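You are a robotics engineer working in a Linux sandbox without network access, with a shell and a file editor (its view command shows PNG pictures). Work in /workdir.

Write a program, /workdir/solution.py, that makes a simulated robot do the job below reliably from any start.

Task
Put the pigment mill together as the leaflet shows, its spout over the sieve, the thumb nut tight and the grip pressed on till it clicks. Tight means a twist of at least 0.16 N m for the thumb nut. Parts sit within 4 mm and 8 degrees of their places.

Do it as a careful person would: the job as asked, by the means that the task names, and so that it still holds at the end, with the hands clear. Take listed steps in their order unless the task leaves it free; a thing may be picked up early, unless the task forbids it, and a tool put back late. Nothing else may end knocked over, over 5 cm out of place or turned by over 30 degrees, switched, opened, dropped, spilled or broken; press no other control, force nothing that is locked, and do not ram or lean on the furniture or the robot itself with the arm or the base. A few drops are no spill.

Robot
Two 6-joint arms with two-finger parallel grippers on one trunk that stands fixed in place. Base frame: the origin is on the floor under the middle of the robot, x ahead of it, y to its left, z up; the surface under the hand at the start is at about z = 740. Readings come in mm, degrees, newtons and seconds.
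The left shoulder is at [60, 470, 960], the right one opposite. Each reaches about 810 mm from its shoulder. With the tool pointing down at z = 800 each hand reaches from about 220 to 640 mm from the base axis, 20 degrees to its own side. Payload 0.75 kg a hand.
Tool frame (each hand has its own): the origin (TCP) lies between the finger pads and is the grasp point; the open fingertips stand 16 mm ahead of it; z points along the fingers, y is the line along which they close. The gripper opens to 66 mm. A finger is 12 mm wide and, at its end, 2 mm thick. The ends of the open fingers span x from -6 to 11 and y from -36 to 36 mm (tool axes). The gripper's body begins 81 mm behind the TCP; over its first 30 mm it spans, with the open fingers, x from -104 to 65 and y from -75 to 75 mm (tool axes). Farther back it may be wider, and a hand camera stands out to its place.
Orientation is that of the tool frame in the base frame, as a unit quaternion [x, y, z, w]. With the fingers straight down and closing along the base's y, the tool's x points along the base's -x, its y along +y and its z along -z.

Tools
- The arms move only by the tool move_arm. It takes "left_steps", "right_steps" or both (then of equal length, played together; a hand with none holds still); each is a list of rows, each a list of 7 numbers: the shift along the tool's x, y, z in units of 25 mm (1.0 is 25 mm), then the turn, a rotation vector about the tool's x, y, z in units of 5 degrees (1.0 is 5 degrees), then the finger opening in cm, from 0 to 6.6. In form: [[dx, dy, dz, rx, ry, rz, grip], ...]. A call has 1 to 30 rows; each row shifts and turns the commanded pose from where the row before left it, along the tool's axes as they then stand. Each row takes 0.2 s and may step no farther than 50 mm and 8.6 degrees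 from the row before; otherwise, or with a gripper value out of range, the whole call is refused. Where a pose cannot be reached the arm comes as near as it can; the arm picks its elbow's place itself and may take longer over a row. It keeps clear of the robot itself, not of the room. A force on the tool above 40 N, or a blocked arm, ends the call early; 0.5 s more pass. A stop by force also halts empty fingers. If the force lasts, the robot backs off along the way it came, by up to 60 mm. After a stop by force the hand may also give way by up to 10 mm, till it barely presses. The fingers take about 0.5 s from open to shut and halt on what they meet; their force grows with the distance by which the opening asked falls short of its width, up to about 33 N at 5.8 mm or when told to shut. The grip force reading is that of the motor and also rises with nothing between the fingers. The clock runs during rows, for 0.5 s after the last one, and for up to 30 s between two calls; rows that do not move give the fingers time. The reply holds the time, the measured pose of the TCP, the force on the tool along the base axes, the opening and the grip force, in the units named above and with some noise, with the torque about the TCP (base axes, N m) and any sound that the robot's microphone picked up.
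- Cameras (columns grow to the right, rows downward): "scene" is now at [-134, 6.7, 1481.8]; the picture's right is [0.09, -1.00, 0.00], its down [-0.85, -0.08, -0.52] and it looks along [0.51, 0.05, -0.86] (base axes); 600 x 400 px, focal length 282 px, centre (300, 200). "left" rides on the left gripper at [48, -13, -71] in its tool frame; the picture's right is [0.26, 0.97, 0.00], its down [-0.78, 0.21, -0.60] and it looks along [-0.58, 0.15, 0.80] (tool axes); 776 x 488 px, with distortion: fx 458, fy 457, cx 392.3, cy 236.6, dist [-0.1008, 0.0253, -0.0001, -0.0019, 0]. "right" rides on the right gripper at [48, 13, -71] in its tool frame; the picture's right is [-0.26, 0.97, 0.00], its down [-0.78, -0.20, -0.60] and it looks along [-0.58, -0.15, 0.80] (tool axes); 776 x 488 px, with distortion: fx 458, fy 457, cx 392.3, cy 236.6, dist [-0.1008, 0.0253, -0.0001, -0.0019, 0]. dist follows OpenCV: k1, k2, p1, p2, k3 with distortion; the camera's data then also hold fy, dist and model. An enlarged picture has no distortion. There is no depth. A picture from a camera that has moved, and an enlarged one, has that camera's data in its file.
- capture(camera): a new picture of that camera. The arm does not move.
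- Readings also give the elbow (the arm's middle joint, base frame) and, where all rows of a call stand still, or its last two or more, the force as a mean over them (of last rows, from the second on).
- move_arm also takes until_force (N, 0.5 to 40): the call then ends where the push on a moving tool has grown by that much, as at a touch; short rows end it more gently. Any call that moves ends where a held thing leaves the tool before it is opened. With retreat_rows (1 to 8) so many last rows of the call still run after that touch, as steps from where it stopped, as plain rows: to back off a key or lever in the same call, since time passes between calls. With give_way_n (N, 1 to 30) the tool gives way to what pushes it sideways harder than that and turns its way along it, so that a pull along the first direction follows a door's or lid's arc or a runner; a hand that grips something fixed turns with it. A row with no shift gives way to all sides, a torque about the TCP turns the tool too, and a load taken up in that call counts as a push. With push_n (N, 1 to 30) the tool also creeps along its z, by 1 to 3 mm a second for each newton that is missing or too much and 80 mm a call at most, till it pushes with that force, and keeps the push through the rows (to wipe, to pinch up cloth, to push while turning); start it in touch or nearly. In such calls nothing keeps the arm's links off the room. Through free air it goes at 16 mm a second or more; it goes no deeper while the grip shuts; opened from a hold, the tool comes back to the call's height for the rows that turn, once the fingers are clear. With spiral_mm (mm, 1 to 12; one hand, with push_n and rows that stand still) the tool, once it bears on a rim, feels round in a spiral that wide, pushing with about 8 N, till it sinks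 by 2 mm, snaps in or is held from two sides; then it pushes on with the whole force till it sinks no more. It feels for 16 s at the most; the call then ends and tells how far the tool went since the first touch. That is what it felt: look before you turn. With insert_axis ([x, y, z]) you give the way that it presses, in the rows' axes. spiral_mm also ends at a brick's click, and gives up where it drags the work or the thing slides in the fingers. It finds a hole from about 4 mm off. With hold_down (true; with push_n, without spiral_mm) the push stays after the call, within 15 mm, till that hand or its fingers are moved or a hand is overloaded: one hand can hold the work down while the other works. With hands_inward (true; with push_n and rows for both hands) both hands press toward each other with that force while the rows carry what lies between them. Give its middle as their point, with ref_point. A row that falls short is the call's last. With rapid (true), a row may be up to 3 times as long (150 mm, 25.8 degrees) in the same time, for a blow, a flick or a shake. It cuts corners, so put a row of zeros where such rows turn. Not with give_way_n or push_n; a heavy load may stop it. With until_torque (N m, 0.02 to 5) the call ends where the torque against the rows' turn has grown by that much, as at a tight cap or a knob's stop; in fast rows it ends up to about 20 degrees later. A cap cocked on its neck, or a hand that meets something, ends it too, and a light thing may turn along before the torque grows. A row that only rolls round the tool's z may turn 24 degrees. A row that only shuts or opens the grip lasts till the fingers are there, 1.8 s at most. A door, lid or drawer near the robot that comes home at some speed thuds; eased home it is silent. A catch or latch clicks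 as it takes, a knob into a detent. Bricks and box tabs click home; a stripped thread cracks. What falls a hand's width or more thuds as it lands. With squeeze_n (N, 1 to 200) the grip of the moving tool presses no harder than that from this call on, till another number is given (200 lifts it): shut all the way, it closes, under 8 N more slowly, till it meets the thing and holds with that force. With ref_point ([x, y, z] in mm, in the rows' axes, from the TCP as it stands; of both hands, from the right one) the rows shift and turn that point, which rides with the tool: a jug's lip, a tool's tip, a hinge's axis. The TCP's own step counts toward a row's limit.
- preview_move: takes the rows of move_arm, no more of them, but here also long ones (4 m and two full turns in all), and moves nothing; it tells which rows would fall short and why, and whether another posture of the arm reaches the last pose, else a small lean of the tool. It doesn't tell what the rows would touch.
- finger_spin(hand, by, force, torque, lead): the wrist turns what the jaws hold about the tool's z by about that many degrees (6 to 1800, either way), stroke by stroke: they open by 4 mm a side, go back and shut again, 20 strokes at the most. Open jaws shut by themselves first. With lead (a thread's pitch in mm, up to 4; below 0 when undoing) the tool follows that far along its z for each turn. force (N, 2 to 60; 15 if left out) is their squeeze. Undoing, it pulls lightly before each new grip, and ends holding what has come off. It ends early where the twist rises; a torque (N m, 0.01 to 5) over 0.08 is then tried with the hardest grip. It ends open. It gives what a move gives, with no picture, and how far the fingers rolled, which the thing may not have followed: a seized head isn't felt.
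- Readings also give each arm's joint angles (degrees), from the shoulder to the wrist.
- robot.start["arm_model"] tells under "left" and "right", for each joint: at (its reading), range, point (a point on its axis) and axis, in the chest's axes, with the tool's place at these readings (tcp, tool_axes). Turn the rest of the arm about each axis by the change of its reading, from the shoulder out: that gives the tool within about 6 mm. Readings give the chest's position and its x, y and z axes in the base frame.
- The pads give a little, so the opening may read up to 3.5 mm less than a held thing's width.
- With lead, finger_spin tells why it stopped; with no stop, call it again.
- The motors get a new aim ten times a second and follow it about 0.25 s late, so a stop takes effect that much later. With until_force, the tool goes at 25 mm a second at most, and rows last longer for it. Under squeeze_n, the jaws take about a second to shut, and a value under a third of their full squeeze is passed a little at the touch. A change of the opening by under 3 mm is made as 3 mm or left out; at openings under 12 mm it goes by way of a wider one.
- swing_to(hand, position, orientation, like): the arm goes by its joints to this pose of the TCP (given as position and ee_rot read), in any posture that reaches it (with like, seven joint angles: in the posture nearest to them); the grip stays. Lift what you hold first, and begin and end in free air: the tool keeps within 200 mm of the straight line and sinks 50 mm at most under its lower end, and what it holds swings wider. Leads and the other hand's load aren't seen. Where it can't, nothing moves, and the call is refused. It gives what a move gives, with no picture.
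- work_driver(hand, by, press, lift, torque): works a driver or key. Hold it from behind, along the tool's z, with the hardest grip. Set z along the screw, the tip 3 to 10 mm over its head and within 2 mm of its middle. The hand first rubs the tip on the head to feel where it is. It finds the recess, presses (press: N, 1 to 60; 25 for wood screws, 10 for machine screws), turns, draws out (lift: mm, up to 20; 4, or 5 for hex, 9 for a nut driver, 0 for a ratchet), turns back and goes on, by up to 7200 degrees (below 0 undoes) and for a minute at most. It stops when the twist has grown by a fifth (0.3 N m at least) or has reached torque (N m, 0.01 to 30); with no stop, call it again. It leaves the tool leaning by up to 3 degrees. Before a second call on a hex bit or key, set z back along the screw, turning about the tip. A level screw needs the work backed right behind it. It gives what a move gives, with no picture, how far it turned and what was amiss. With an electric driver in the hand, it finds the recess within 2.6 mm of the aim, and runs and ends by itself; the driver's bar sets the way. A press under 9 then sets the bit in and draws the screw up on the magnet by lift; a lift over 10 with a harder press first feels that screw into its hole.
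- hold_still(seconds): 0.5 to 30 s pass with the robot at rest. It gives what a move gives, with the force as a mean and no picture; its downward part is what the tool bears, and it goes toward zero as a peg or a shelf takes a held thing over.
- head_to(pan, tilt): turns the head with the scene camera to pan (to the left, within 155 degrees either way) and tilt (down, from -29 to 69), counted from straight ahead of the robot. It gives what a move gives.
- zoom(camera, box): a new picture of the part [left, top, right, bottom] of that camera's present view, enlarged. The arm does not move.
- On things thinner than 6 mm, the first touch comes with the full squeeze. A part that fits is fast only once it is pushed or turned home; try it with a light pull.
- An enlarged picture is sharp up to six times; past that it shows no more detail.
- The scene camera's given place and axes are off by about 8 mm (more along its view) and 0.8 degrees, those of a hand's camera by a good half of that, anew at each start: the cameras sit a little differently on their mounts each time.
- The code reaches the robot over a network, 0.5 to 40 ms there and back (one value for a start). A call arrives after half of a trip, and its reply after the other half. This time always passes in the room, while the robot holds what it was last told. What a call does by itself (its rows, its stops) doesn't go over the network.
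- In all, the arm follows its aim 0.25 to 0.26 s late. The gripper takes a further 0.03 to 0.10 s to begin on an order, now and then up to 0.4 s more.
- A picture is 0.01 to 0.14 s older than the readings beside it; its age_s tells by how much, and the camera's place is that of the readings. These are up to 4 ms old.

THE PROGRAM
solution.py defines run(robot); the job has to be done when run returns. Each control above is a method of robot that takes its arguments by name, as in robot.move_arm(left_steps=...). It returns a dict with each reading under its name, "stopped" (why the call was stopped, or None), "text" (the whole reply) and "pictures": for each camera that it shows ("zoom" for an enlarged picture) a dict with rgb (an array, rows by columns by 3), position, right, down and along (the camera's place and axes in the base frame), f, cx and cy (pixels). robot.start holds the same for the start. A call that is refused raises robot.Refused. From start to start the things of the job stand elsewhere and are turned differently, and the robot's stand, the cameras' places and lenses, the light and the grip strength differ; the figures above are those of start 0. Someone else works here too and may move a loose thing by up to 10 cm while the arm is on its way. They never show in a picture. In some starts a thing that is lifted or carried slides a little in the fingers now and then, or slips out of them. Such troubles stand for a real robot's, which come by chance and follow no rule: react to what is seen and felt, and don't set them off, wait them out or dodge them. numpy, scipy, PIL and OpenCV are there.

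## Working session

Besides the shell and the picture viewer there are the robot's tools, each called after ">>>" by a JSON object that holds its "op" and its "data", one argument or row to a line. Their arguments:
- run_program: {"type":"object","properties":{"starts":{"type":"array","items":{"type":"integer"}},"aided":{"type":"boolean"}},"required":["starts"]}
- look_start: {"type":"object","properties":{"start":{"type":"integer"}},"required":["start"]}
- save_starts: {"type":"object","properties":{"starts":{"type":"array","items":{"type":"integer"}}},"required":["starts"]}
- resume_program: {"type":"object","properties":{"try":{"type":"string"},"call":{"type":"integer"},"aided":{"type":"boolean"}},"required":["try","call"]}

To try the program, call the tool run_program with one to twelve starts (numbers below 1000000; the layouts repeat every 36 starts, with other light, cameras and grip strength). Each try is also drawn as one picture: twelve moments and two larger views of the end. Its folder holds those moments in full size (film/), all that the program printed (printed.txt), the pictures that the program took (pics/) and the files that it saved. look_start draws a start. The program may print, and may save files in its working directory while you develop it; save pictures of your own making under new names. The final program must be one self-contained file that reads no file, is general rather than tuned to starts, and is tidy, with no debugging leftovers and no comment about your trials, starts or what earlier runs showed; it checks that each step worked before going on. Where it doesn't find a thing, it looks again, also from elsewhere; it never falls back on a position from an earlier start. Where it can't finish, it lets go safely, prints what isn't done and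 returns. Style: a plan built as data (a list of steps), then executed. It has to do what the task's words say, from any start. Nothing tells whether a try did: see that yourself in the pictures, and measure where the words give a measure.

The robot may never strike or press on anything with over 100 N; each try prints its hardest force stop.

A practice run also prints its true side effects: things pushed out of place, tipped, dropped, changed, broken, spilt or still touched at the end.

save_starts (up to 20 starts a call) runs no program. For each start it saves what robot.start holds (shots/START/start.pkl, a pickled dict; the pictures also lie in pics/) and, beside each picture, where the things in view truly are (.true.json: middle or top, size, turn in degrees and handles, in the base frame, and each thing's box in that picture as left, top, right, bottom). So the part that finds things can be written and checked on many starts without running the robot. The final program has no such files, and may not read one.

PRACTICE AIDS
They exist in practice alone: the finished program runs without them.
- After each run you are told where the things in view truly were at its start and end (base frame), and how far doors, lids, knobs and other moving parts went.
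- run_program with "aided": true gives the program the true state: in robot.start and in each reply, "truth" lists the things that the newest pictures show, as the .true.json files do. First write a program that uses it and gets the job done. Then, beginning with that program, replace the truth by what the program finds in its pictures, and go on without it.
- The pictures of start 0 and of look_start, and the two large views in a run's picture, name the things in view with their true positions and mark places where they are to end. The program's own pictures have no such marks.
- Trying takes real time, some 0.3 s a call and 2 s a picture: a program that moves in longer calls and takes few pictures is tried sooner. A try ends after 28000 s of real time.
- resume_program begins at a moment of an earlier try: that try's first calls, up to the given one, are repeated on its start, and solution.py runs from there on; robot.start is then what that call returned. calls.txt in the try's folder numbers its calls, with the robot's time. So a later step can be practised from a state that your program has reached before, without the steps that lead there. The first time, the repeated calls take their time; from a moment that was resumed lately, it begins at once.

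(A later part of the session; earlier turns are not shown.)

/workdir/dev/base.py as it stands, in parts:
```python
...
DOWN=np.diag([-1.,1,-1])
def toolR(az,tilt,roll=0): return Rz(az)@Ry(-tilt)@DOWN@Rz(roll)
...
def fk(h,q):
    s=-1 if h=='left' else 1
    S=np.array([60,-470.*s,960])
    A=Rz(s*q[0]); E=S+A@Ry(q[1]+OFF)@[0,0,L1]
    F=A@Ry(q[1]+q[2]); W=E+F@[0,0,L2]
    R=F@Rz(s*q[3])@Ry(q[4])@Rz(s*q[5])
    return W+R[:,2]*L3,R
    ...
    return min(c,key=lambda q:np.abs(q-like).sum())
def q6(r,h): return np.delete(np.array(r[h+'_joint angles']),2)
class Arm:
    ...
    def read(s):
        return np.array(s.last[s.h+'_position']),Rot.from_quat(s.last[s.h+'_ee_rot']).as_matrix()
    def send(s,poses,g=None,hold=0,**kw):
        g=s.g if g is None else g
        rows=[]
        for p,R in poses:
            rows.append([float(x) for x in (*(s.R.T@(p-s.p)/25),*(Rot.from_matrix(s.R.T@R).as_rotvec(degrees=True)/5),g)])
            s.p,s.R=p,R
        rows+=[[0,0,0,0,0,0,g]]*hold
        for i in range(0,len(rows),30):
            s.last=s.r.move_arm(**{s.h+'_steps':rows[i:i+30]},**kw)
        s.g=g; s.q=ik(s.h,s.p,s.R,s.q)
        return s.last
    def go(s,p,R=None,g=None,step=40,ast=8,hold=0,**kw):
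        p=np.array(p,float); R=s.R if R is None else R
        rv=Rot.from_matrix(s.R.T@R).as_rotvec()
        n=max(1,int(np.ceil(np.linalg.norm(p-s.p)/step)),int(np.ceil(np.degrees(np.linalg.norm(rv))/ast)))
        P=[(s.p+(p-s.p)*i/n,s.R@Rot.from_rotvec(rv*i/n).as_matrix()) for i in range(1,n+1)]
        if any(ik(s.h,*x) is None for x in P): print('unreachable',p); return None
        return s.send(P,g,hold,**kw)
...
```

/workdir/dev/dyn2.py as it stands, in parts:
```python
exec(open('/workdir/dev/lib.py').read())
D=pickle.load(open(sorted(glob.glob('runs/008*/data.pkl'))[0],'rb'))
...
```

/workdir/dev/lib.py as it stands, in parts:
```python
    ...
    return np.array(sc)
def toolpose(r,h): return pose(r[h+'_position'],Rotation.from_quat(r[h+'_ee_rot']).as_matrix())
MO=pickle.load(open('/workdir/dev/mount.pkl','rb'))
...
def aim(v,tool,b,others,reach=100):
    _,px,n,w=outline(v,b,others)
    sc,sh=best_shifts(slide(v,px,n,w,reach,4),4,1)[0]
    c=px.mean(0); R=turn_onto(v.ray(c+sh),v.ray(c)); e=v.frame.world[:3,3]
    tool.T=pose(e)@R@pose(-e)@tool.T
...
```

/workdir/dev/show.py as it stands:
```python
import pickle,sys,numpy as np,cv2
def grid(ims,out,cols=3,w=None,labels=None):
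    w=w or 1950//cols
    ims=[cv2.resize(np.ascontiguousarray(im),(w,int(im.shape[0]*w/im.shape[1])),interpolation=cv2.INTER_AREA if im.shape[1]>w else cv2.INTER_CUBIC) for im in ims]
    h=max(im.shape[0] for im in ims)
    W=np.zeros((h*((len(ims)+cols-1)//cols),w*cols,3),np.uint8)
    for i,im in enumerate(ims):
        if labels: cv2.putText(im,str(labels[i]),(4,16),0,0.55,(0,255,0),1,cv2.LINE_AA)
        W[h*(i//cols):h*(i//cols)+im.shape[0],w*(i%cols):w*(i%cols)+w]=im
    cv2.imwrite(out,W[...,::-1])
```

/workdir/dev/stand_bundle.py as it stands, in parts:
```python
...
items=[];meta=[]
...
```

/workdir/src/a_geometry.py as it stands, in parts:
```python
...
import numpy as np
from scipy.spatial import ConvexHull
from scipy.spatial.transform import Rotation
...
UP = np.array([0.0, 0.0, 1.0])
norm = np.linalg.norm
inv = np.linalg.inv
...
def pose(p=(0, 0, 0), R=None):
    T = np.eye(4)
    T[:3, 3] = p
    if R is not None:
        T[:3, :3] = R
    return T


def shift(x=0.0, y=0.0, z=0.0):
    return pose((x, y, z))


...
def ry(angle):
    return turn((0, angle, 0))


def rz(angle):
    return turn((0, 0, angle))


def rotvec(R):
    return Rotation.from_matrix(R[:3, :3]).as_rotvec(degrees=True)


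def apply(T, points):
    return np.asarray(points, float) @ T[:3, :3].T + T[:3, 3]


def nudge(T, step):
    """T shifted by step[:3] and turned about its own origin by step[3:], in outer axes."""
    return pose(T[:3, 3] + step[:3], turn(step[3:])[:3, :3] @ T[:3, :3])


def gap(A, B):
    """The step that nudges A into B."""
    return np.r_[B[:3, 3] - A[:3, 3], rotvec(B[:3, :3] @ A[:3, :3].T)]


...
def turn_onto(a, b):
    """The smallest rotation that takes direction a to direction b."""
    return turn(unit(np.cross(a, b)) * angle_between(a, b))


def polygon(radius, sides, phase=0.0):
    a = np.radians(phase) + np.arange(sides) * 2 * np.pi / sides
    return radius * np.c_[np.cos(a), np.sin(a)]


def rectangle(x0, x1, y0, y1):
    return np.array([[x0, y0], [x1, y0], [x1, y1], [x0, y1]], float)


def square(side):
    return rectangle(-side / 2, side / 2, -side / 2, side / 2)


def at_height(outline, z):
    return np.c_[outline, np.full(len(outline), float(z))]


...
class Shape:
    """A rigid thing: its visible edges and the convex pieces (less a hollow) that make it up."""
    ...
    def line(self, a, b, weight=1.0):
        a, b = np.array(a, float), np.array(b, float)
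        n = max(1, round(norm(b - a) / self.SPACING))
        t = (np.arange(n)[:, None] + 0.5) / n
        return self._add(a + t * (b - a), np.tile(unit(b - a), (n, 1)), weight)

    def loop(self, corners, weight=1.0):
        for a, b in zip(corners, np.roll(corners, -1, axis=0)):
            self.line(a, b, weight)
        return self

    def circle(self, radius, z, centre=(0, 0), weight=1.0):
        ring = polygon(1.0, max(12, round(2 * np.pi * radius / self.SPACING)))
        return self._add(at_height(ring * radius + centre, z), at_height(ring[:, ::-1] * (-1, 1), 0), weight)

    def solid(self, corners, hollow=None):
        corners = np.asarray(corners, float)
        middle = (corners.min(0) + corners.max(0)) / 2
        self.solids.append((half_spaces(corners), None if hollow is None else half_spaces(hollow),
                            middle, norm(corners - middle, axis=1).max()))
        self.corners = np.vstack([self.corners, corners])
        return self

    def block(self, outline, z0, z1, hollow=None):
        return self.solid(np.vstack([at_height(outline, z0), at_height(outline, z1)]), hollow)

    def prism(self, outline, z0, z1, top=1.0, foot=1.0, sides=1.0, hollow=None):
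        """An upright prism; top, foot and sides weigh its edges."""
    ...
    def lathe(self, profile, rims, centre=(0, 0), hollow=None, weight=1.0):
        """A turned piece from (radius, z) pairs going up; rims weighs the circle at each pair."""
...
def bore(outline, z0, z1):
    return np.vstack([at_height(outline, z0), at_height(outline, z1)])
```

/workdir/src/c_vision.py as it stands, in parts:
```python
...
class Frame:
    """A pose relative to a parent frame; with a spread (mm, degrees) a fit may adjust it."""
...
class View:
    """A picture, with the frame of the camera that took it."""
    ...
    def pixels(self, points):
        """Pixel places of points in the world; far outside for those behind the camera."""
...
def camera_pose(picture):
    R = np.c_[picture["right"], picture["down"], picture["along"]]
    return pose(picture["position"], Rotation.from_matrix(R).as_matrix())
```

View /workdir/runs/008_start13/film.png

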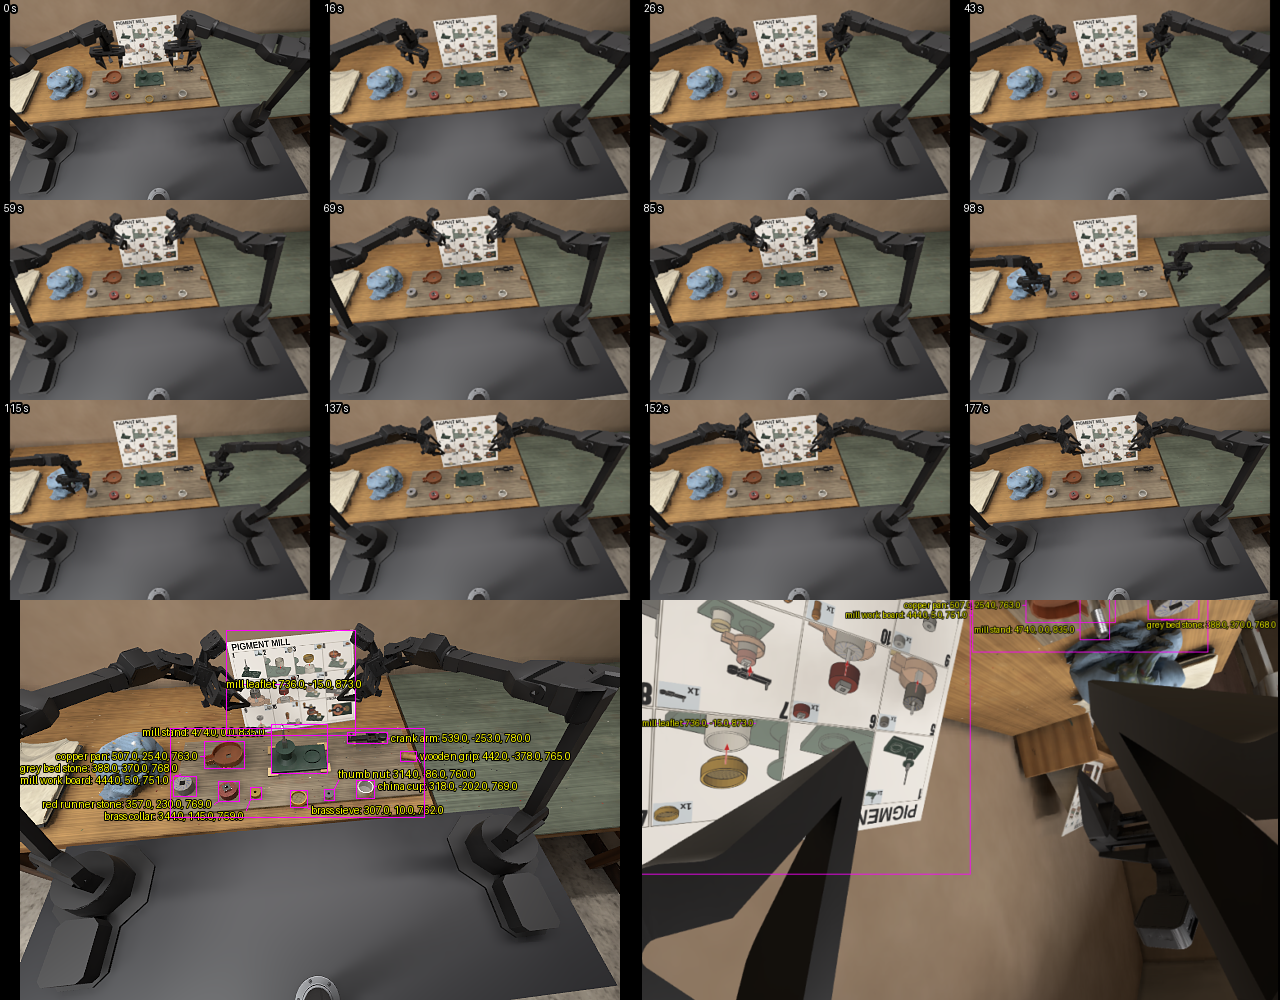

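```bash
cd /workdir && cat dev/base.py > solution.py && cat >> solution.py <<'EOF'

def run(robot):
    import os
    print(os.getcwd(), os.path.exists('/workdir/src/a_geometry.py'))
    L,R=Arm(robot,'left'),Arm(robot,'right'); D=[]
    def snap(cam,box=None):
        r=robot.capture(camera=cam) if box is None else robot.zoom(camera=cam,box=box)
        D.append(dict(cam=cam,pic=list(r['pictures'].values())[0],read={k:v for k,v in last.items() if k not in('pictures','truth')}))
    L.go([330,200,1000],DOWN); R.go([330,-250,1040],DOWN)
    R.go([350,-150,1060],toolR(90,45))
    for az in(0,-90,-45,-135,90):
        L.go([370,170,980],toolR(az,0),g=6.6 if az!=90 else 1,hold=3); last=L.last; snap('right')
        if az==-135: L.go([370,170,980],toolR(0,0))
    L.go([370,170,980],toolR(0,0))
    L.go([300,430,1060],DOWN,g=6.6); last=R.go([300,-430,1060],DOWN)
    last=robot.head_to(pan=0,tilt=50); snap('scene')
    t=time.time()
    snap('scene',[200,180,300,246.667]); snap('scene',[300,180,400,246.667]); snap('scene',[300,180,400,280]); print(time.time()-t,robot.hold_still(seconds=.5)['t']-last['t'])
    for d in D[-4:]: print({k:v for k,v in d['pic'].items() if k!='rgb'},d['pic']['rgb'].shape)
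    pickle.dump(D,open('data.pkl','wb'))
EOF
```

```text
(no output)
```

>>> {"op": "run_program", "data": {
  "starts": [13]
}}

```text
start 13: the program ran to its end; ended at 34 s after 23 calls; force stops 0; side effects: none; picture: runs/009_start13/film.png
truly, at the start (base frame, mm): china cup middle [318.0, -202.0, 769.0], turned -153.0 degrees; brass sieve middle [307.0, 10.0, 762.0], turned -121.0 degrees; copper pan middle [507.0, 254.0, 763.0], turned 105.0 degrees; grey bed stone middle [388.0, 370.0, 768.0], turned 5.0 degrees; red runner stone middle [357.0, 230.0, 769.0], turned 116.0 degrees; crank arm middle [539.0, -253.0, 780.0], turned -90.0 degrees; brass collar middle [344.0, 145.0, 759.0], turned -165.0 degrees; thumb nut middle [314.0, -86.0, 760.0], turned 107.0 degrees; wooden grip middle [442.0, -378.0, 765.0], turned -107.0 degrees; mill stand middle [474.0, 0.0, 835.0], turned -90.0 degrees; mill work board middle [444.0, 5.0, 751.0], turned -90.0 degrees; mill leaflet middle [736.0, -15.0, 873.0], turned -84.0 degrees; blue work t-shirt middle [482.0, 552.0, 784.0], its own corners (two of the hem, then the upper outer ends) [[576.0, 560.0, 744.0], [472.0, 533.0, 742.0], [563.0, 681.0, 752.0], [551.0, 493.0, 741.0]], the middle of its top edge [372.0, 584.0, 744.0], 12% lying open
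truly, at the end (base frame, mm): china cup middle [318.0, -202.0, 769.0], turned -153.0 degrees; brass sieve middle [307.0, 10.0, 762.0], turned -121.0 degrees; copper pan middle [507.0, 254.0, 763.0], turned 105.0 degrees; grey bed stone middle [388.0, 370.0, 768.0], turned 5.0 degrees; red runner stone middle [357.0, 230.0, 769.0], turned 116.0 degrees; crank arm middle [539.0, -253.0, 780.0], turned -90.0 degrees; brass collar middle [344.0, 145.0, 759.0], turned -165.0 degrees; thumb nut middle [314.0, -86.0, 760.0], turned 107.0 degrees; wooden grip middle [442.0, -378.0, 765.0], turned -107.0 degrees; blue work t-shirt middle [482.0, 552.0, 784.0], its own corners (two of the hem, then the upper outer ends) [[576.0, 560.0, 744.0], [472.0, 533.0, 742.0], [563.0, 681.0, 752.0], [551.0, 493.0, 741.0]], the middle of its top edge [372.0, 584.0, 744.0], 12% lying open
/workdir/runs/009_start13 True
0.9162912368774414 1.1000000000000014
{'position': array([-1.1330e+02, -1.0000e-01,  1.4823e+03]), 'right': array([-2.e-04, -1.e+00,  0.e+00]), 'down': array([-7.658e-01,  1.000e-04, -6.431e-01]), 'along': array([ 6.431e-01, -1.000e-04, -7.658e-01]), 'f': 273.9, 'cx': 300.0, 'cy': 200.0, 'age_s': 0.029} (400, 600, 3)
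{'position': array([-1.1330e+02, -1.0000e-01,  1.4823e+03]), 'right': array([-2.e-04, -1.e+00,  0.e+00]), 'down': array([-7.658e-01,  1.000e-04, -6.431e-01]), 'along': array([ 6.431e-01, -1.000e-04, -7.658e-01]), 'f': 1642.8, 'cx': 599.9, 'cy': 119.9, 'age_s': 0.049} (400, 600, 3)
{'position': array([-1.1330e+02, -1.0000e-01,  1.4823e+03]), 'right': array([-2.e-04, -1.e+00,  0.e+00]), 'down': array([-7.658e-01,  1.000e-04, -6.431e-01]), 'along': array([ 6.431e-01, -1.000e-04, -7.658e-01]), 'f': 1642.8, 'cx': 0.1, 'cy': 119.9, 'age_s': 0.025} (400, 600, 3)
{'position': array([-1.1330e+02, -1.0000e-01,  1.4823e+03]), 'right': array([-2.e-04, -1.e+00,  0.e+00]), 'down': array([-7.658e-01,  1.000e-04, -6.431e-01]), 'along': array([ 6.431e-01, -1.000e-04, -7.658e-01]), 'f': 1095.7, 'cx': 100.0, 'cy': 80.0, 'age_s': 0.045} (400, 600, 3)
```

```bash
cd /workdir && cat > dev/t.py <<'EOF'
exec(open('/workdir/dev/lib.py').read())
D=pickle.load(open(sorted(glob.glob('runs/009*/data.pkl'))[0],'rb'))
ims=[]
for d in D[:5]:
    v=View(d['pic'],Frame(camera_pose(d['pic']))); T=toolpose(d['read'],'left')
    im=cv2.resize((255*(v.rgb/255.)**.5).astype(np.uint8),None,fx=2,fy=2,interpolation=cv2.INTER_CUBIC)
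    e=apply(inv(T),v.frame.T[:3,3]); ax=0 if abs(e[1])>abs(e[0]) else 1
    def P(a,z): p=np.zeros(3); p[ax]=a; p[2]=z; return tuple((v.pixels(apply(T,p))*2).astype(int).tolist())
    for a in range(-100,101,50): cv2.line(im,P(a,0),P(a,-200),(0,255,0),1); cv2.putText(im,'xy'[ax]+str(a),P(a,5),0,.7,(255,255,0),2)
    for z in range(-200,1,50): cv2.line(im,P(-100,z),P(100,z),(0,255,0),1)
    ims.append(im)
v=View(D[5]['pic'],Frame(camera_pose(D[5]['pic']))); im=cv2.resize(v.rgb,None,fx=3,fy=3)
for x in(150,200,250): cv2.line(im,*[tuple((v.pixels(np.array([x,y,833.]))*3).astype(int).tolist()) for y in(-600,600)],(0,255,0),1)
ims.append(im)
grid(ims,'m.png',2)
EOF
python3 dev/t.py
```

```text
(no output)
```

View /workdir/m.png

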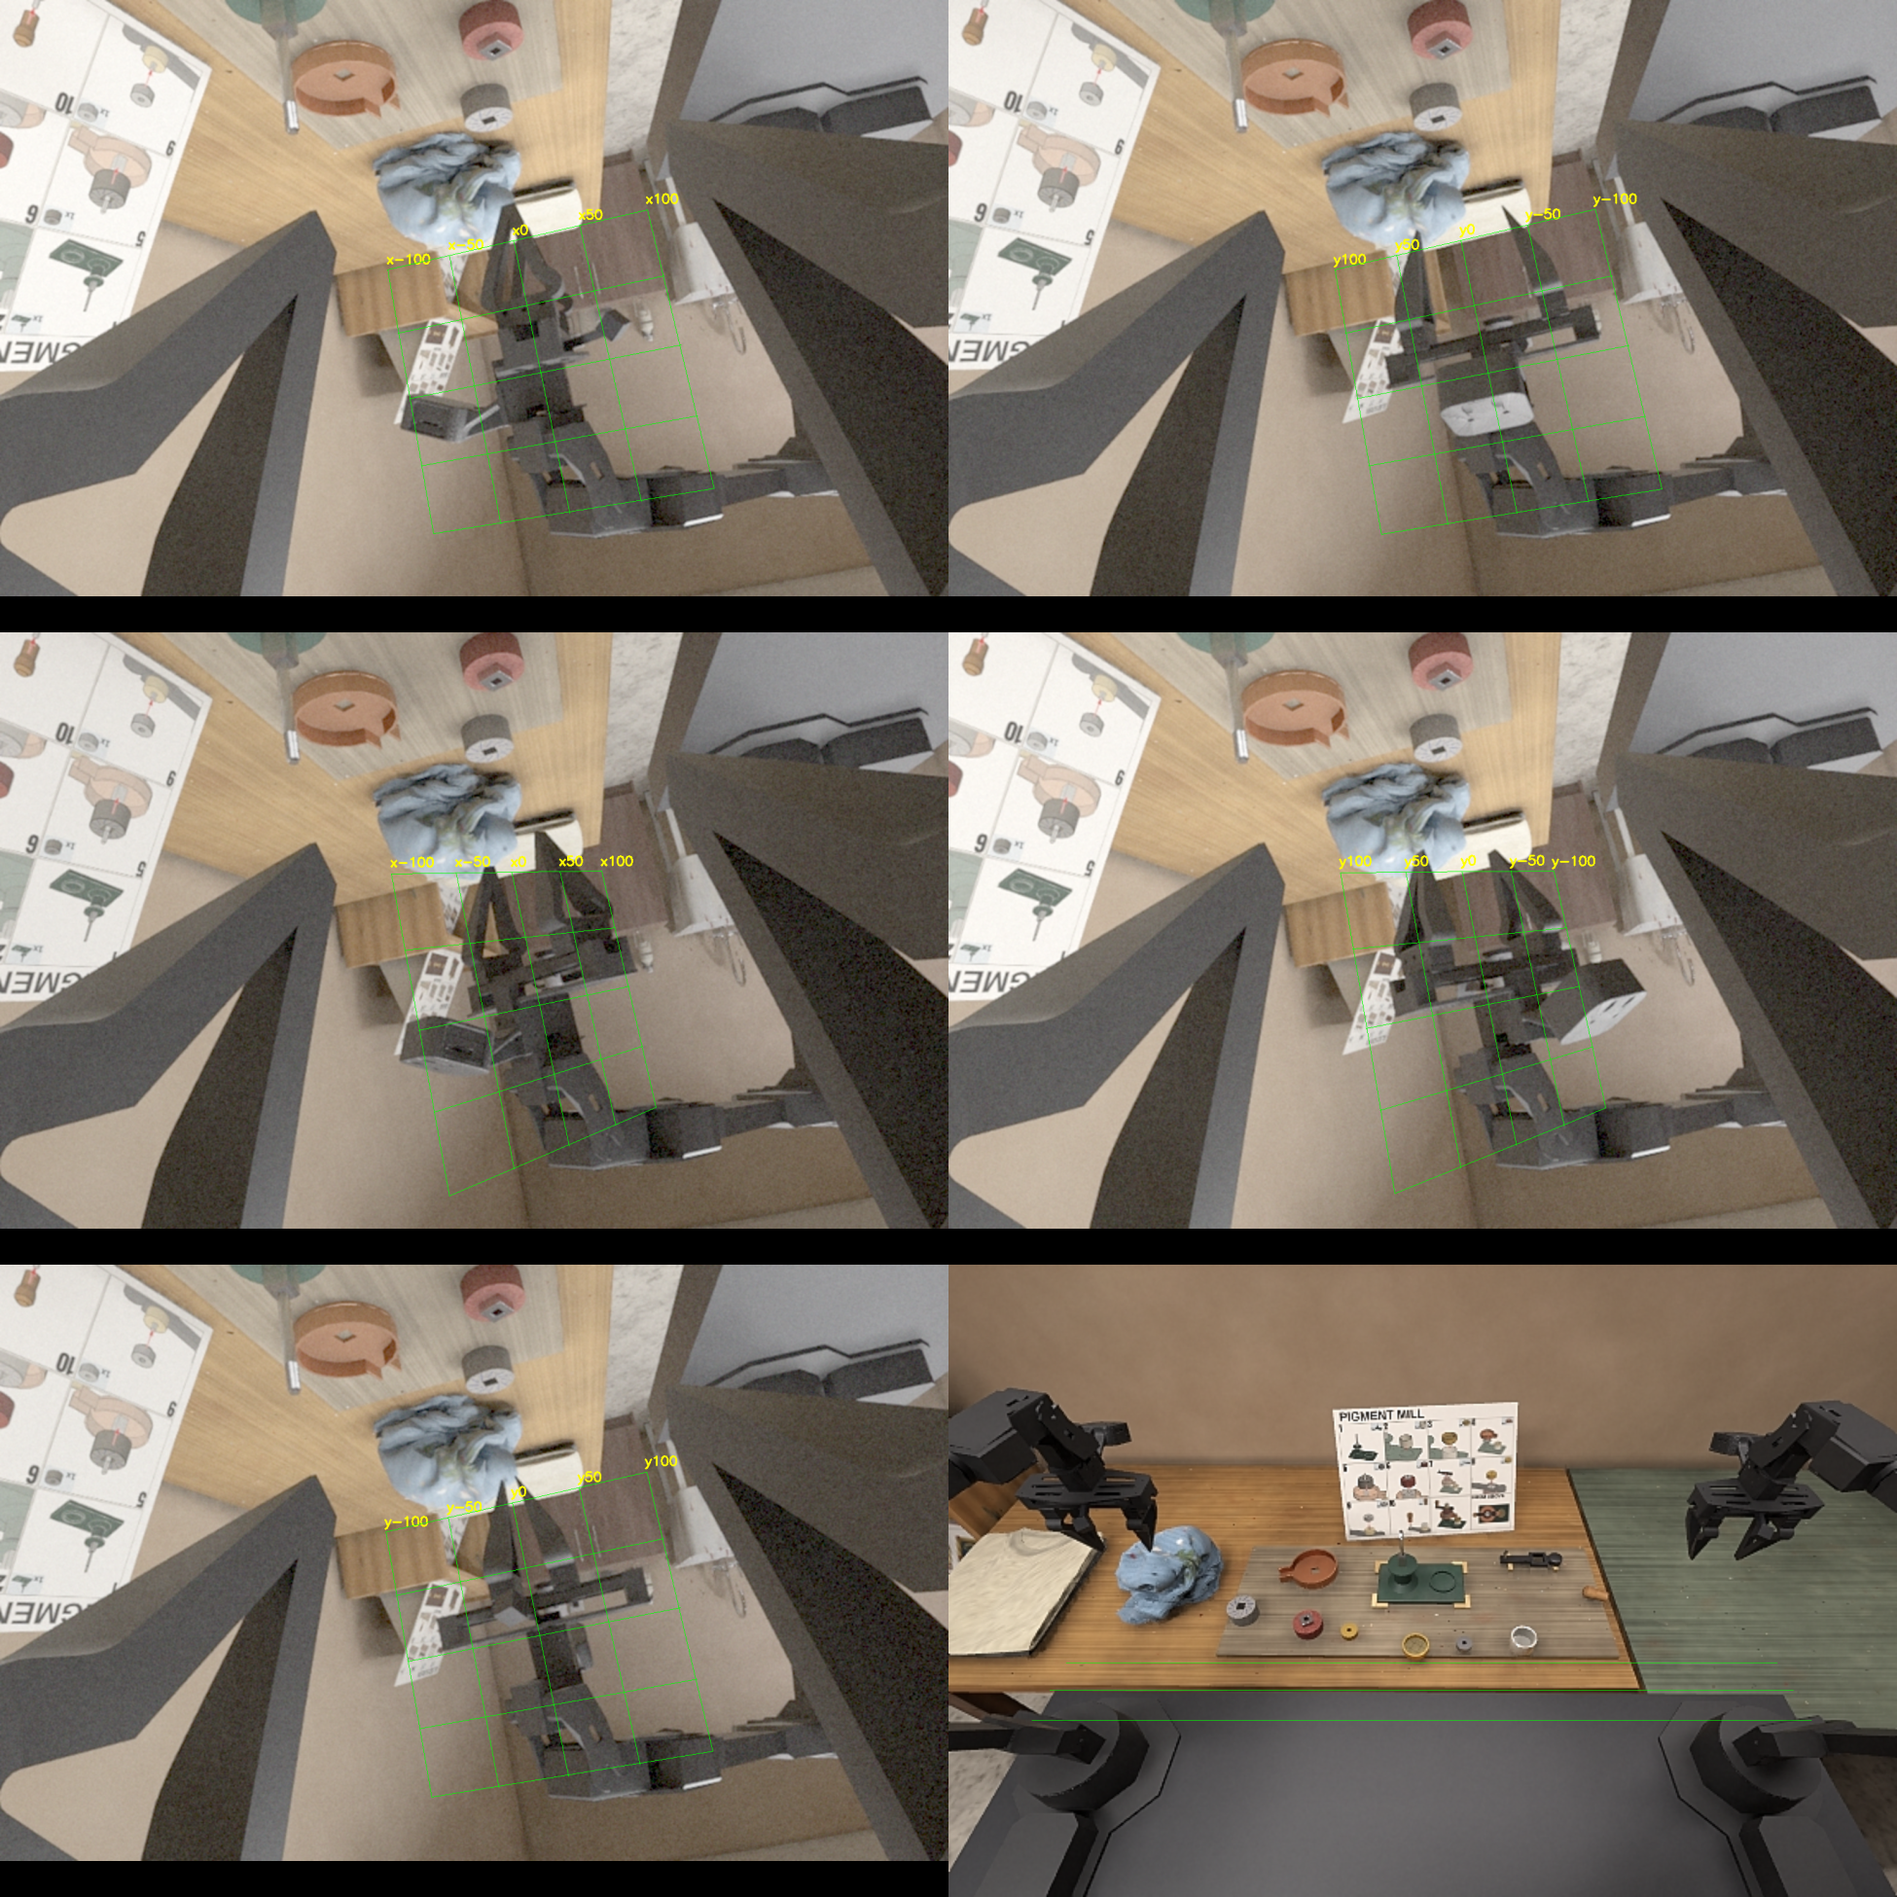

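```bash
cd /workdir
cat > src/b_shapes.py <<'EOF'
# ----------------------------------------------------------------------------
# The mill, its surroundings and the gripper. The stand's frame has its origin
# on the spindle at the board's top, and x toward the ring.
# ----------------------------------------------------------------------------

TABLE_HEIGHT = 740.0
BOARD_THICKNESS = 12.0
BOARD = rectangle(-365, 435, -180, 120)
RING = (88.3, 0.0)
PIN = (-78.7, 0.0)
SPINDLE_TOP = 167.0
PIN_TOP = 36.0
WIDE_OPEN = 66.0


def box(x0, x1, y0, y1, z0, z1):
    return bore(rectangle(x0, x1, y0, y1), z0, z1)


def stand_shape():
    s = Shape().prism(rectangle(-54.6, 134.7, -54.5, 54.5), 0, 10.4, top=0.4, foot=0.4, sides=0)
    s.lathe([(31.1, 11.8), (31.1, 17.2)], [1, 1], RING, bore(polygon(26.05, 20) + RING, 0, 30))
    s.circle(26.05, 17.2, RING).circle(26.05, 11.8, RING)
    s.lathe([(34, 11.8), (19.25, 23), (19.25, 65.8), (32, 65.8), (32, 69.8)], [0.5, 1, 0, 1, 1])
    s.prism(square(16), 69.8, 97).loop(at_height(square(12), 100), 0.5)
    s.solid(np.vstack([at_height(square(16), 97), at_height(square(12), 100)]))
    return s.lathe([(3.68, 100), (3.68, 164.5), (2.7, SPINDLE_TOP)], [0, 0, 1], weight=2)


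def bracket_shape():
    s = Shape()
    for (x, dx), dy in itertools.product(((-56.3, -1), (136.6, 1)), (-1, 1)):
        angle = (x, 56.25 * dy) + np.array([(10.1, 10.1), (-25, 10.1), (-25, 0), (0, 0), (0, -25), (10.1, -25)]) * (dx, dy)
        s.loop(at_height(angle, 6)).loop(at_height(angle, 0), 0.5)
        s.block(angle[[0, 1, 2, 3]], 0, 6).block(angle[[0, 3, 4, 5]], 0, 6)
    return s


def board_shape():
    return Shape().prism(BOARD, -BOARD_THICKNESS, 0, foot=0.5, sides=0)


def keep_out_shape():
    """Room left to the leaflet behind the board and to the clutter beside it."""
    s = Shape().solid(np.vstack([at_height(rectangle(-220, 300, 200, 420), -12), at_height(rectangle(-220, 300, 255, 420), 265)]))
    return s.solid(np.vstack([at_height(rectangle(-900, -435, -190, 200), -12), at_height(rectangle(-900, -490, -130, 140), 130)]))


def cup_shape():
    s = Shape().lathe([(25.35, 0), (25.35, 33.7)], [0.4, 1], hollow=bore(polygon(22.1, 20), 3.5, 60))
    return s.circle(22.1, 33.7).circle(22.1, 3.5, weight=0.2)


def sieve_shape():
    s = Shape().lathe([(20.8, 0), (20.8, 6.75), (26.1, 6.75), (26.1, 20)], [1, 0, 1, 1], hollow=bore(polygon(22.6, 20), 9.2, 60))
    return s.circle(22.6, 20).circle(22.6, 9.2, weight=0.7)


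PAN_CORNERS = np.linspace(14, 346, 19)


def pan_shape():
    s = Shape()
    arc = np.c_[np.cos(np.radians(PAN_CORNERS)), np.sin(np.radians(PAN_CORNERS))]
    for radius, z, weight in ((52.5, 22.4, 1), (49.2, 22.4, 0.6), (49.2, 4.6, 0.6), (52.3, 0, 0.8)):
        for a, b in zip(at_height(arc * radius, z), at_height(arc[1:] * radius, z)):
            s.line(a, b, weight)
    for side in (-1, 1):
        outer, inner = 14.5 * side, 11.8 * side
        for y, z in ((outer, 0), (outer, 18.75), (inner, 18.75), (inner, 4.6)):
            s.line((52, y, z), (78.2, y, z))
        s.line((78.2, outer, 0), (78.2, outer, 18.75)).line((78.2, inner, 4.6), (78.2, inner, 18.75))
    s.line((78.2, -14.5, 0), (78.2, 14.5, 0)).line((78.2, -11.8, 4.6), (78.2, 11.8, 4.6))
    s.solid(box(50, 78.2, -14.5, 14.5, 0, 18.75), box(0, 99, -11.8, 11.8, 4.6, 60))
    s.block(arc * 52.5, 0, 22.4, bore(arc * 49.2, 4.6, 60))
    return s.loop(at_height(square(16.9), 4.6), 1.5)


def bed_stone_shape():
    return Shape().lathe([(29.1, 0), (29.1, 30.8)], [1, 1]).loop(at_height(square(17.05), 30.8), 1.5)


def runner_shape():
    s = Shape().lathe([(29.05, 0), (29.05, 23.8)], [1, 1])
    return s.prism(square(23.9), 23.8, 33.6, sides=0.5).loop(at_height(square(9.4), 33.6))


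def crank_shape():
    s = Shape().prism(square(37.9), 0, 11.8, hollow=bore(square(25.9), -9, 30))
    s.loop(at_height(square(25.9), 11.8)).loop(at_height(square(25.9), 0))
    s.prism(rectangle(-88.5, -18.95, -8.8, 8.8), 0, 11.5)
    s.solid(box(18.95, 26, -8.8, 8.8, 0, 11.5))
    s.lathe([(16, 0), (16, 13.75), (10, 18)], [1, 0.4, 0], (39.3, 0))
    return s.lathe([(3.9, 11.5), (3.9, 32.8), (1.9, PIN_TOP)], [0, 0, 1], PIN, weight=1.5)


def collar_shape():
    return Shape().lathe([(17.15, 0), (17.15, 13.8)], [1, 1]).circle(4.23, 13.8)


def nut_shape():
    s = Shape().prism(polygon(16.35, 12), 4, 16.3, sides=0.3).circle(4.04, 16.3)
    return s.lathe([(10, 0), (10, 4)], [0, 0], weight=0)


def grip_shape():
    return Shape().lathe([(11.1, 0), (11.1, 24), (13.5, 32.7), (13.5, 44.6), (7.8, 50.6)], [1, 0, 0, 0.3, 0.6])


BLADE_TIP = at_height(rectangle(-2.8, 7.1, 0, 1.75), 16)
BLADE_ROOT = at_height(rectangle(-21.2, 17.1, 5.1, 24.5), -35)
FINGER_ROOT = (-28, 23, 5, 30, -70, -30)


def finger_shape(side):
    """The finger on this side of the tool's y, measured from its pad."""
    tip, root = BLADE_TIP * (1, side, 1), BLADE_ROOT * (1, side, 1)
    s = Shape().line(tip[1], tip[0]).line(tip[0], root[0]).line(tip[1], tip[2]).line(tip[2], 0.2 * tip[2] + 0.8 * root[2])
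    s.solid(np.vstack([tip, root])).solid(box(*FINGER_ROOT) * (1, side, 1))
    s.slack = -0.6
    return s


def hand_boxes(side):
    """The rail, the motor, the camera and the bracket opposite it, in the tool's frame."""
    return [(-26, 26, -76, 76, -100, -70), (-30, 30, -28, 28, -165, -100),
            (26, 68, 13 * side - 16, 13 * side + 16, -90, -60), (-112, -30, -30, 30, -150, -100)]


def skin(x0, x1, y0, y1, z0, z1, spacing=15):
    """Points spread over the faces of a box."""
    lines = [np.linspace(a, b, int(np.ceil((b - a) / spacing)) + 1) for a, b in ((x0, x1), (y0, y1), (z0, z1))]
    points = np.stack(np.meshgrid(*lines), -1).reshape(-1, 3)
    return points[((points == points.min(0)) | (points == points.max(0))).any(1)]


def gripper_feelers(side, opening):
    """Points on the gripper, each with the room that it wants around it."""
    tip, root = (np.vstack([quad, (quad + np.roll(quad, 1, 0))[1::2] / 2]) for quad in (BLADE_TIP, BLADE_ROOT))
    finger = [np.c_[tip + t * (root - tip), np.full(6, 0.3 + 2.5 * t)] for t in (0, 0.12, 0.25, 0.45, 0.7, 1)]
    finger = np.vstack(finger + [np.insert(skin(*FINGER_ROOT, spacing=18), 3, 4, 1)]) + (0, opening / 2, 0, 0)
    hand = np.insert(np.vstack([skin(*b) for b in hand_boxes(side)]), 3, 8, 1)
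    return np.vstack([finger, finger * (1, -1, 1, 1), hand])


def tool_turn(azimuth, tilt):
    """The tool pointing down, then tilted toward the azimuth with its camera underneath."""
    return rz(azimuth) @ ry(-tilt) @ ry(180)


class Part(Frame):
    """A part of the mill, with its place on the stand and the ways to hold it.

    seat: its foot in the stand's frame. symmetry: the turn after which it is the same, 0 if round.
    entry: how far above the seat it begins to fit closely; clear: where it is free of everything.
    holds: (point between the pads, tool azimuths, width there); pad: how far out on the fingers that point lies."""

    def __init__(self, name, shape, seat, symmetry, entry, clear, holds, pad):
        super().__init__(np.eye(4), shape=shape)
        self.name, self.seat, self.symmetry, self.entry, self.clear = name, shift(*seat), symmetry, entry, clear
        self.height = shape.corners[:, 2].max()
        self.radius = norm(shape.corners[:, :2], axis=1).max()
        self.middle = np.array([0, 0, self.height / 2])
        self.found = self.seated = False
        grasps, kinds, widths = [], [], []
        for i, (point, azimuths, width) in enumerate(holds):
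            for azimuth, tilt in itertools.product(azimuths, np.arange(-135, 136, 7.5)):
                grasps.append(shift(*point) @ tool_turn(azimuth, tilt) @ shift(-1.5, 0, -pad))
                kinds.append((i, tilt, azimuth % symmetry if symmetry else 0))
                widths.append(width)
        self.grasps, self.widths = np.array(grasps), np.array(widths)
        self.kinds = np.unique(np.round(kinds, 3), axis=0, return_inverse=True)[1].ravel()

    @property
    def centre(self):
        return apply(self.world, self.middle)


def mill_parts():
    around = np.arange(0, 360, 15)
    facets = (PAN_CORNERS[2:-1] + PAN_CORNERS[1:-2]) / 2
    rim = [(apply(rz(a), (50.2, 0, 14.5)), (a - 90, a + 90), 3.3) for a in facets]

    def across(z, width, azimuths=around):
        return [((0, 0, z), azimuths, width)]

    parts = [
        Part("cup", cup_shape(), (*RING, 11.8), 0, 5.4, 5.4, across(22, 50.5), 4),
        Part("sieve", sieve_shape(), (*RING, 38.8), 0, 6.75, 6.75, across(15, 52), 10.5),
        Part("pan", pan_shape(), (0, 0, 69.8), 360, 30.2, SPINDLE_TOP - 69.8, rim, 9),
        Part("bed stone", bed_stone_shape(), (0, 0, 74.4), 90, 25.6, SPINDLE_TOP - 74.4, across(21, 58), 4),
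        Part("runner stone", runner_shape(), (0, 0, 105.6), 90, SPINDLE_TOP - 105.6, SPINDLE_TOP - 105.6, across(15, 58), 7),
        Part("crank", crank_shape(), (0, 0, 129.4), 360, 9.8, SPINDLE_TOP - 129.4, across(8, 38, (0, 180)), 11.5),
        Part("collar", collar_shape(), (0, 0, 141.2), 0, SPINDLE_TOP - 141.2, SPINDLE_TOP - 141.2, across(9, 34), 11.5),
        Part("thumb nut", nut_shape(), (0, 0, 155), 0, SPINDLE_TOP - 155, SPINDLE_TOP - 155, across(10.5, 32), 10.5),
        Part("grip", grip_shape(), (*PIN, 141), 0, PIN_TOP - 11.6, PIN_TOP - 11.6, across(18, 22), 9),
    ]
    return {part.name: part for part in parts}


EOF
cat > src/d_arm.py <<'EOF'
# ----------------------------------------------------------------------------
# The arms. Their joints are soft, have friction and read a little wrong, so
# each is led past its goal, and the readings are corrected by what the camera sees.
# ----------------------------------------------------------------------------

UPPER_ARM, FOREARM, HAND, ELBOW_SET = 305.85, 300.0, 199.7, 11.227
LOWEST = np.array([-80, -90, 29, -165, 14, -168.0])
HIGHEST = np.array([110, 63, 165, 165, 119, 168.0])
PARKED = np.array([0, -42, 115, 0, 105, 0.0])


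class Trouble(Exception):
    """Something did not go as planned; the step may be tried again."""


def spins(axis, angles):
    R = np.zeros(np.shape(angles) + (3, 3))
    i, j = (axis + 1) % 3, (axis + 2) % 3
    R[..., axis, axis] = 1
    R[..., i, i] = R[..., j, j] = np.cos(np.radians(angles))
    R[..., j, i] = np.sin(np.radians(angles))
    R[..., i, j] = -R[..., j, i]
    return R


def shoulder_of(side):
    return np.array([60, -470.0 * side, 960])


def forward(side, q):
    """The tool's pose, the elbow and the wrist for joint angles (any number of sets)."""
    q = np.moveaxis(np.asarray(q, float), -1, 0)
    waist = spins(2, side * q[0])
    elbow = shoulder_of(side) + (waist @ spins(1, q[1] + ELBOW_SET))[..., 2] * UPPER_ARM
    forearm = waist @ spins(1, q[1] + q[2])
    wrist = elbow + forearm[..., 2] * FOREARM
    T = np.zeros(q[0].shape + (4, 4))
    T[..., :3, :3] = forearm @ spins(2, side * q[3]) @ spins(1, q[4]) @ spins(2, side * q[5])
    T[..., :3, 3], T[..., 3, 3] = wrist + T[..., :3, 2] * HAND, 1
    return T, elbow, wrist


def backward(side, T):
    """Joint angles for tool poses; the elbow is straight where they are out of reach."""
    x, y, z = np.moveaxis(T[..., :3, 3] - T[..., :3, 2] * HAND - shoulder_of(side), -1, 0)
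    span = np.sqrt(x * x + y * y + z * z)
    waist, slope = np.degrees(np.arctan2(y, x)), np.degrees(np.arctan2(np.hypot(x, y), z))
    upper, lower = (np.degrees(np.arccos(np.clip((a * a + span * span - b * b) / (2 * a * span), -1, 1)))
                    for a, b in ((UPPER_ARM, FOREARM), (FOREARM, UPPER_ARM)))
    M = np.swapaxes(spins(2, waist) @ spins(1, slope + lower), -1, -2) @ T[..., :3, :3]
    wrist = np.degrees([side * np.arctan2(M[..., 1, 2], M[..., 0, 2]), np.arccos(np.clip(M[..., 2, 2], -1, 1)),
                        side * np.arctan2(M[..., 2, 1], -M[..., 2, 0])])
    return np.stack([side * waist, slope - upper - ELBOW_SET, upper + lower + ELBOW_SET, *wrist], -1)


def strain(q):
    """How awkward postures are: near a joint's end, stretched, or with a straight wrist."""
    room = np.minimum(q - LOWEST, HIGHEST - q)
    cost = (np.maximum(1 - room / (15, 8, 28, 40, 16, 30), 0) ** 2) @ (2, 2, 3, 2, 2, 2)
    return np.where(room.min(-1) < 0, np.inf, cost)


def eased(count):
    """Shares of a way for so many rows, starting and ending slowly."""
    speed = np.minimum(np.minimum(np.arange(count) + 0.5, count - 0.5 - np.arange(count)), 3)
    return np.cumsum(speed) / speed.sum()


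class Arm:
    FRICTION = np.array([0.2, 0.2, 0.38, 0.1, 0.1, 0.22])
    CALIBRATION_SPREAD = np.r_[[3.0] * 6, [1.5] * 3, [0.3] * 3, 8, 8, 4, 0.3, 0.3, 0.5]

    def __init__(self, link, name):
        self.link, self.name, self.side = link, name, -1 if name == "left" else 1
        self.calibration, self.sightings, self.trim = np.zeros(18), [], np.eye(4)
        self.tool = Frame(np.eye(4), shape=Shape())
        for limits in hand_boxes(self.side):
            self.tool.shape.solid(box(*limits))
        self.fingers = [Frame(np.eye(4), parent=self.tool, shape=finger_shape(side)) for side in (-1, 1)]
        self.limb = Shape().solid(box(-38, 38, -38, 38, -40, 335))
        self.held, self.opening = None, WIDE_OPEN
        self.way, self.extra = np.zeros(6), np.zeros((2, 6))
        self.read(link.robot.start)
        self.aim = forward(self.side, self.q)[0]
        self.camera = Frame(inv(self.aim) @ camera_pose(link.robot.start["pictures"][name]), parent=self.tool)

    def read(self, reply):
        """Takes in the readings, using the tool's pose to refine the joint angles."""
        q = np.delete(reply[self.name + "_joint angles"], 2)
        told = pose(reply[self.name + "_position"], Rotation.from_quat(reply[self.name + "_ee_rot"]).as_matrix())
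        poses = forward(self.side, q + 0.01 * np.eye(7, 6, -1))[0]
        weights = np.repeat([0.6, 1.0], 3)
        J = np.array([gap(poses[0], T) for T in poses[1:]]).T * 100 * weights[:, None]
        self.q = q + np.linalg.solve(J.T @ J + np.eye(6), J.T @ (gap(poses[0], told) * weights))
        self.width = reply[self.name + "_width"]
        self.tool.T = self.tool_at(self.q)
        for finger, side in zip(self.fingers, (-1, 1)):
            finger.T = shift(y=side * self.width / 2)

    def corrections(self, calibration=None):
        c = self.calibration if calibration is None else calibration
        shoulder = pose(shoulder_of(self.side))
        return nudge(shoulder, c[12:]) @ inv(shoulder), c[:6], nudge(np.eye(4), c[6:12])

    def tool_at(self, q):
        """Where the tool truly is when the joints read q."""
        base, offsets, tip = self.corrections()
        return self.trim @ base @ forward(self.side, q + offsets)[0] @ tip

    def joints_for(self, T):
        base, offsets, tip = self.corrections()
        return backward(self.side, inv(self.trim @ base) @ T @ inv(tip)) - offsets

    def calibrate(self, seen, focus):
        """Learns from the tool's pose as seen against something at the focus."""
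        self.sightings.append((self.q, seen, pose(focus)))

        def misses(calibration):
            base, offsets, tip = self.corrections(calibration)
            tools = base @ forward(self.side, np.array([s[0] for s in self.sightings]) + offsets)[0] @ tip
            gaps = [gap(mark, T @ inv(true) @ mark) for T, (_, true, mark) in zip(tools, self.sightings)]
            return np.r_[np.ravel(np.array(gaps) / np.repeat([0.5, 0.15], 3)), calibration / self.CALIBRATION_SPREAD]

        result = least_squares(misses, self.calibration, loss="soft_l1", f_scale=2, x_scale=self.CALIBRATION_SPREAD, ftol=1e-4)
        self.calibration, self.trim = result.x, np.eye(4)
        self.tool.T = self.tool_at(self.q)
        log(self.name, 'calibration', self.calibration, 'rms', np.sqrt((result.fun[:-18].reshape(-1, 6) ** 2).mean(0)) * np.repeat([0.5, 0.15], 3))  #DEV

    def set_trim(self, seen):
        """Makes the model agree with the tool's pose as seen, for the small moves that follow."""
        self.trim = seen @ inv(self.tool_at(self.q)) @ self.trim
        self.tool.T = self.tool_at(self.q)

    def feelers(self, q, opening, load=None):
        """Points on the arm and on a load (given in the tool's frame) for each posture, with their radii."""
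        q = np.atleast_2d(q)
        tools = self.tool_at(q)
        own = gripper_feelers(self.side, opening)
        if load is not None:
            own = np.vstack([own, np.insert(load, 3, 1.0, 1)])
        _, elbow, wrist = forward(self.side, q + self.calibration[:6])
        joints = (np.broadcast_to(shoulder_of(self.side), elbow.shape), elbow, wrist)
        limbs = [a + t * (b - a) for a, b in zip(joints, joints[1:]) for t in np.linspace(0.25, 1, 7)]
        points = own[:, :3] @ np.swapaxes(tools[:, :3, :3], 1, 2) + tools[:, None, :3, 3]
        return np.concatenate([points, np.stack(limbs, 1)], 1), np.r_[own[:, 3], np.full(len(limbs), 52.0)]

    def bodies(self, q=None):
        """The arm as solid things, as it stands or at joint angles q."""
        _, elbow, wrist = forward(self.side, (self.q if q is None else q) + self.calibration[:6])
        limbs = [Frame(pose(a) @ turn_onto(UP, b - a), shape=self.limb) for a, b in ((shoulder_of(self.side), elbow), (elbow, wrist))]
        if q is None:
            return [self.tool, *self.fingers, *limbs]
        tool = Frame(self.tool_at(q), shape=self.tool.shape)
        return [tool, *(Frame(f.T, parent=tool, shape=f.shape) for f in self.fingers), *limbs]

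    def lead(self, q):
        """How far the command has to run ahead for the joints to slide on at q."""
        reach = norm((forward(self.side, q)[0][:3, 3] - shoulder_of(self.side))[:2])
        load = np.array([0, 0.0012 * (reach - 100), 0, 0, 0, 0])
        extra = self.extra[0] + (self.extra[1] - self.extra[0]) * (self.way + 1) / 2
        return (self.FRICTION + load) * self.way + (0, 0.2, -0.05, 0, 0, 0) - load + extra

    def rows_to(self, target):
        """The rows that take the commanded pose to the target."""
        step = gap(self.aim, target)
        count = int(max(norm(step[:3]) / 48, norm(step[3:]) / 8.3)) + 1
        rows, start = [], self.aim
        for i in range(1, count + 1):
            following = nudge(start, step * i / count)
            relative = inv(self.aim) @ following
            rows.append([*(relative[:3, 3] / 25).tolist(), *(rotvec(relative) / 5).tolist(), float(self.opening) / 10])
            self.aim = following
        return rows

    def follow(self, path, rest=0, learn=True, **options):
        """Runs the joints through the path, one entry a row, then rests for some rows."""
        rows, last = [], self.q
        for q in path:
            self.way = np.clip(self.way + (q - last) / 0.04, -1, 1)
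            rows += self.rows_to(forward(self.side, q + self.lead(q))[0])
            last = q
        rows += [[0.0] * 6 + [float(self.opening) / 10]] * rest
        for i in range(0, len(rows), 30):
            reply = self.link.call("move_arm", **{self.name + "_steps": rows[i:i + 30]}, **options)
            if reply["stopped"]:
                self.take_stock()
                raise Trouble(f"the {self.name} arm was stopped: {reply['stopped']}")
        miss = last - self.q
        if np.abs(miss).max() > 4:
            log('fell short', miss, reply['text'][-600:])  #DEV
            self.take_stock()
            raise Trouble(f"the {self.name} arm fell short")
        if learn and len(path):
            self.extra += 0.4 * np.clip(miss, -0.6, 0.6) * np.array([self.way == -1, self.way == 1])
        return reply

    def take_stock(self):
        """Sets the commanded pose to where the arm is."""
        self.way = np.zeros(6)
        self.aim = forward(self.side, self.q + self.lead(self.q))[0]
        try:
            self.link.call("swing_to", hand=self.name, position=self.aim[:3, 3].tolist(), like=np.insert(self.q, 2, 0).tolist(),
                           orientation=Rotation.from_matrix(self.aim[:3, :3]).as_quat().tolist())
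        except self.link.robot.Refused:
            self.link.call("hold_still", seconds=0.5)

    def run(self, corners, pace=1.0, rest=2):
        """Goes through joint postures, easing into each."""
        path, last = [], self.q
        for q in corners:
            tools = self.tool_at(np.linspace(last, q, 9))
            steps = np.array([gap(a, b) for a, b in zip(tools, tools[1:])]) * 8
            rows = max(norm(steps[:, :3], axis=1).max() / 36, norm(steps[:, 3:], axis=1).max() / 7.5, np.abs(q - last).max() / 9)
            path += [last + t * (q - last) for t in eased(int(rows / pace) + 3)]
            last = q
        self.follow(path, rest)

    def line(self, target, step=8.0, rest=1, learn=True, **options):
        """Goes straight to a tool pose, by at most step mm a row."""
        start = self.tool_at(self.q)
        way = gap(start, target)
        count = int(max(norm(way[:3]) / step, norm(way[3:]) / (0.4 * step))) + 2
        path = self.joints_for(np.array([nudge(start, way * t) for t in eased(count)]))
        if (path < LOWEST - (5, 5, 9, 5, 8, 4)).any() or (path > HIGHEST + 4).any():
            raise Trouble(f"the {self.name} arm cannot reach that")
        return self.follow(path, rest, learn, **options)

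    def settle(self, target, within=0.7, tries=4, step=8.0):
        """Goes straight to a tool pose in free air and corrects what is left."""
        for _ in range(tries):
            self.line(target, step)
            miss = gap(self.tool.T, target)
            log('  settle', miss)  #DEV
            if norm(miss[:3]) < within and norm(miss[3:]) < within:
                break

    def grip(self, opening, rest=1, **options):
        self.opening = opening
        return self.follow([], rest, **options)

    def look(self, box=None):
        """A picture from the hand's camera, or an enlarged part of it."""
        return View(self.link.picture(self.name, box), self.camera)


class Link:
    """The way to the robot; it hands each reply's readings to the arms."""

    def __init__(self, robot):
        self.robot = robot
        self.arms = [Arm(self, name) for name in ("left", "right")]
        self.clicks = 0

    def call(self, control, **arguments):
        reply = getattr(self.robot, control)(**arguments)
        if "left_position" in reply:
            for arm in self.arms:
                arm.read(reply)
        self.clicks += "click" in reply["text"].lower()
        dev_reply(control, arguments, reply)  #DEV
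        return reply

    def picture(self, camera, box=None):
        if box is None:
            return self.call("capture", camera=camera)["pictures"][camera]
        return self.call("zoom", camera=camera, box=[float(v) for v in box])["pictures"]["zoom"]


EOF
sed -i 's/^from scipy.spatial import ConvexHull/from scipy.optimize import least_squares\nfrom scipy.spatial import ConvexHull/' src/a_geometry.py
python3 - <<'EOF'
exec(open('/workdir/dev/lib.py').read())
T,e,w=forward(-1,PARKED); print(T,e,w,backward(-1,T))
q=np.array([20,10,80,40,50,-60.]); print(np.abs(forward(1,q)[0]-pose(*base.fk('right',q))).max(),backward(1,forward(1,q)[0]))
t=time.time(); P=mill_parts(); print(time.time()-t,[(p.name,len(p.grasps)) for p in P.values()],len(gripper_feelers(1,66)))
import json
for i in (0,5,8,11):
  for t in json.load(open(f'/workdir/shots/{i}/pics/000_scene.true.json'))['things']:
    if t['name'] in('mill leaflet','blue work t-shirt','wooden grip','mill stand'): print(i,{k:v for k,v in t.items() if k in('name','centre','size','yaw','tilt','foot_top_z')})
EOF
```

```text
Traceback (most recent call last):
  File "<stdin>", line 1, in <module>
  File "<string>", line 5, in <module>
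  File "/workdir/src/b_shapes.py", line 151, in <module>
    class Part(Frame):
               ^^^^^
NameError: name 'Frame' is not defined
```

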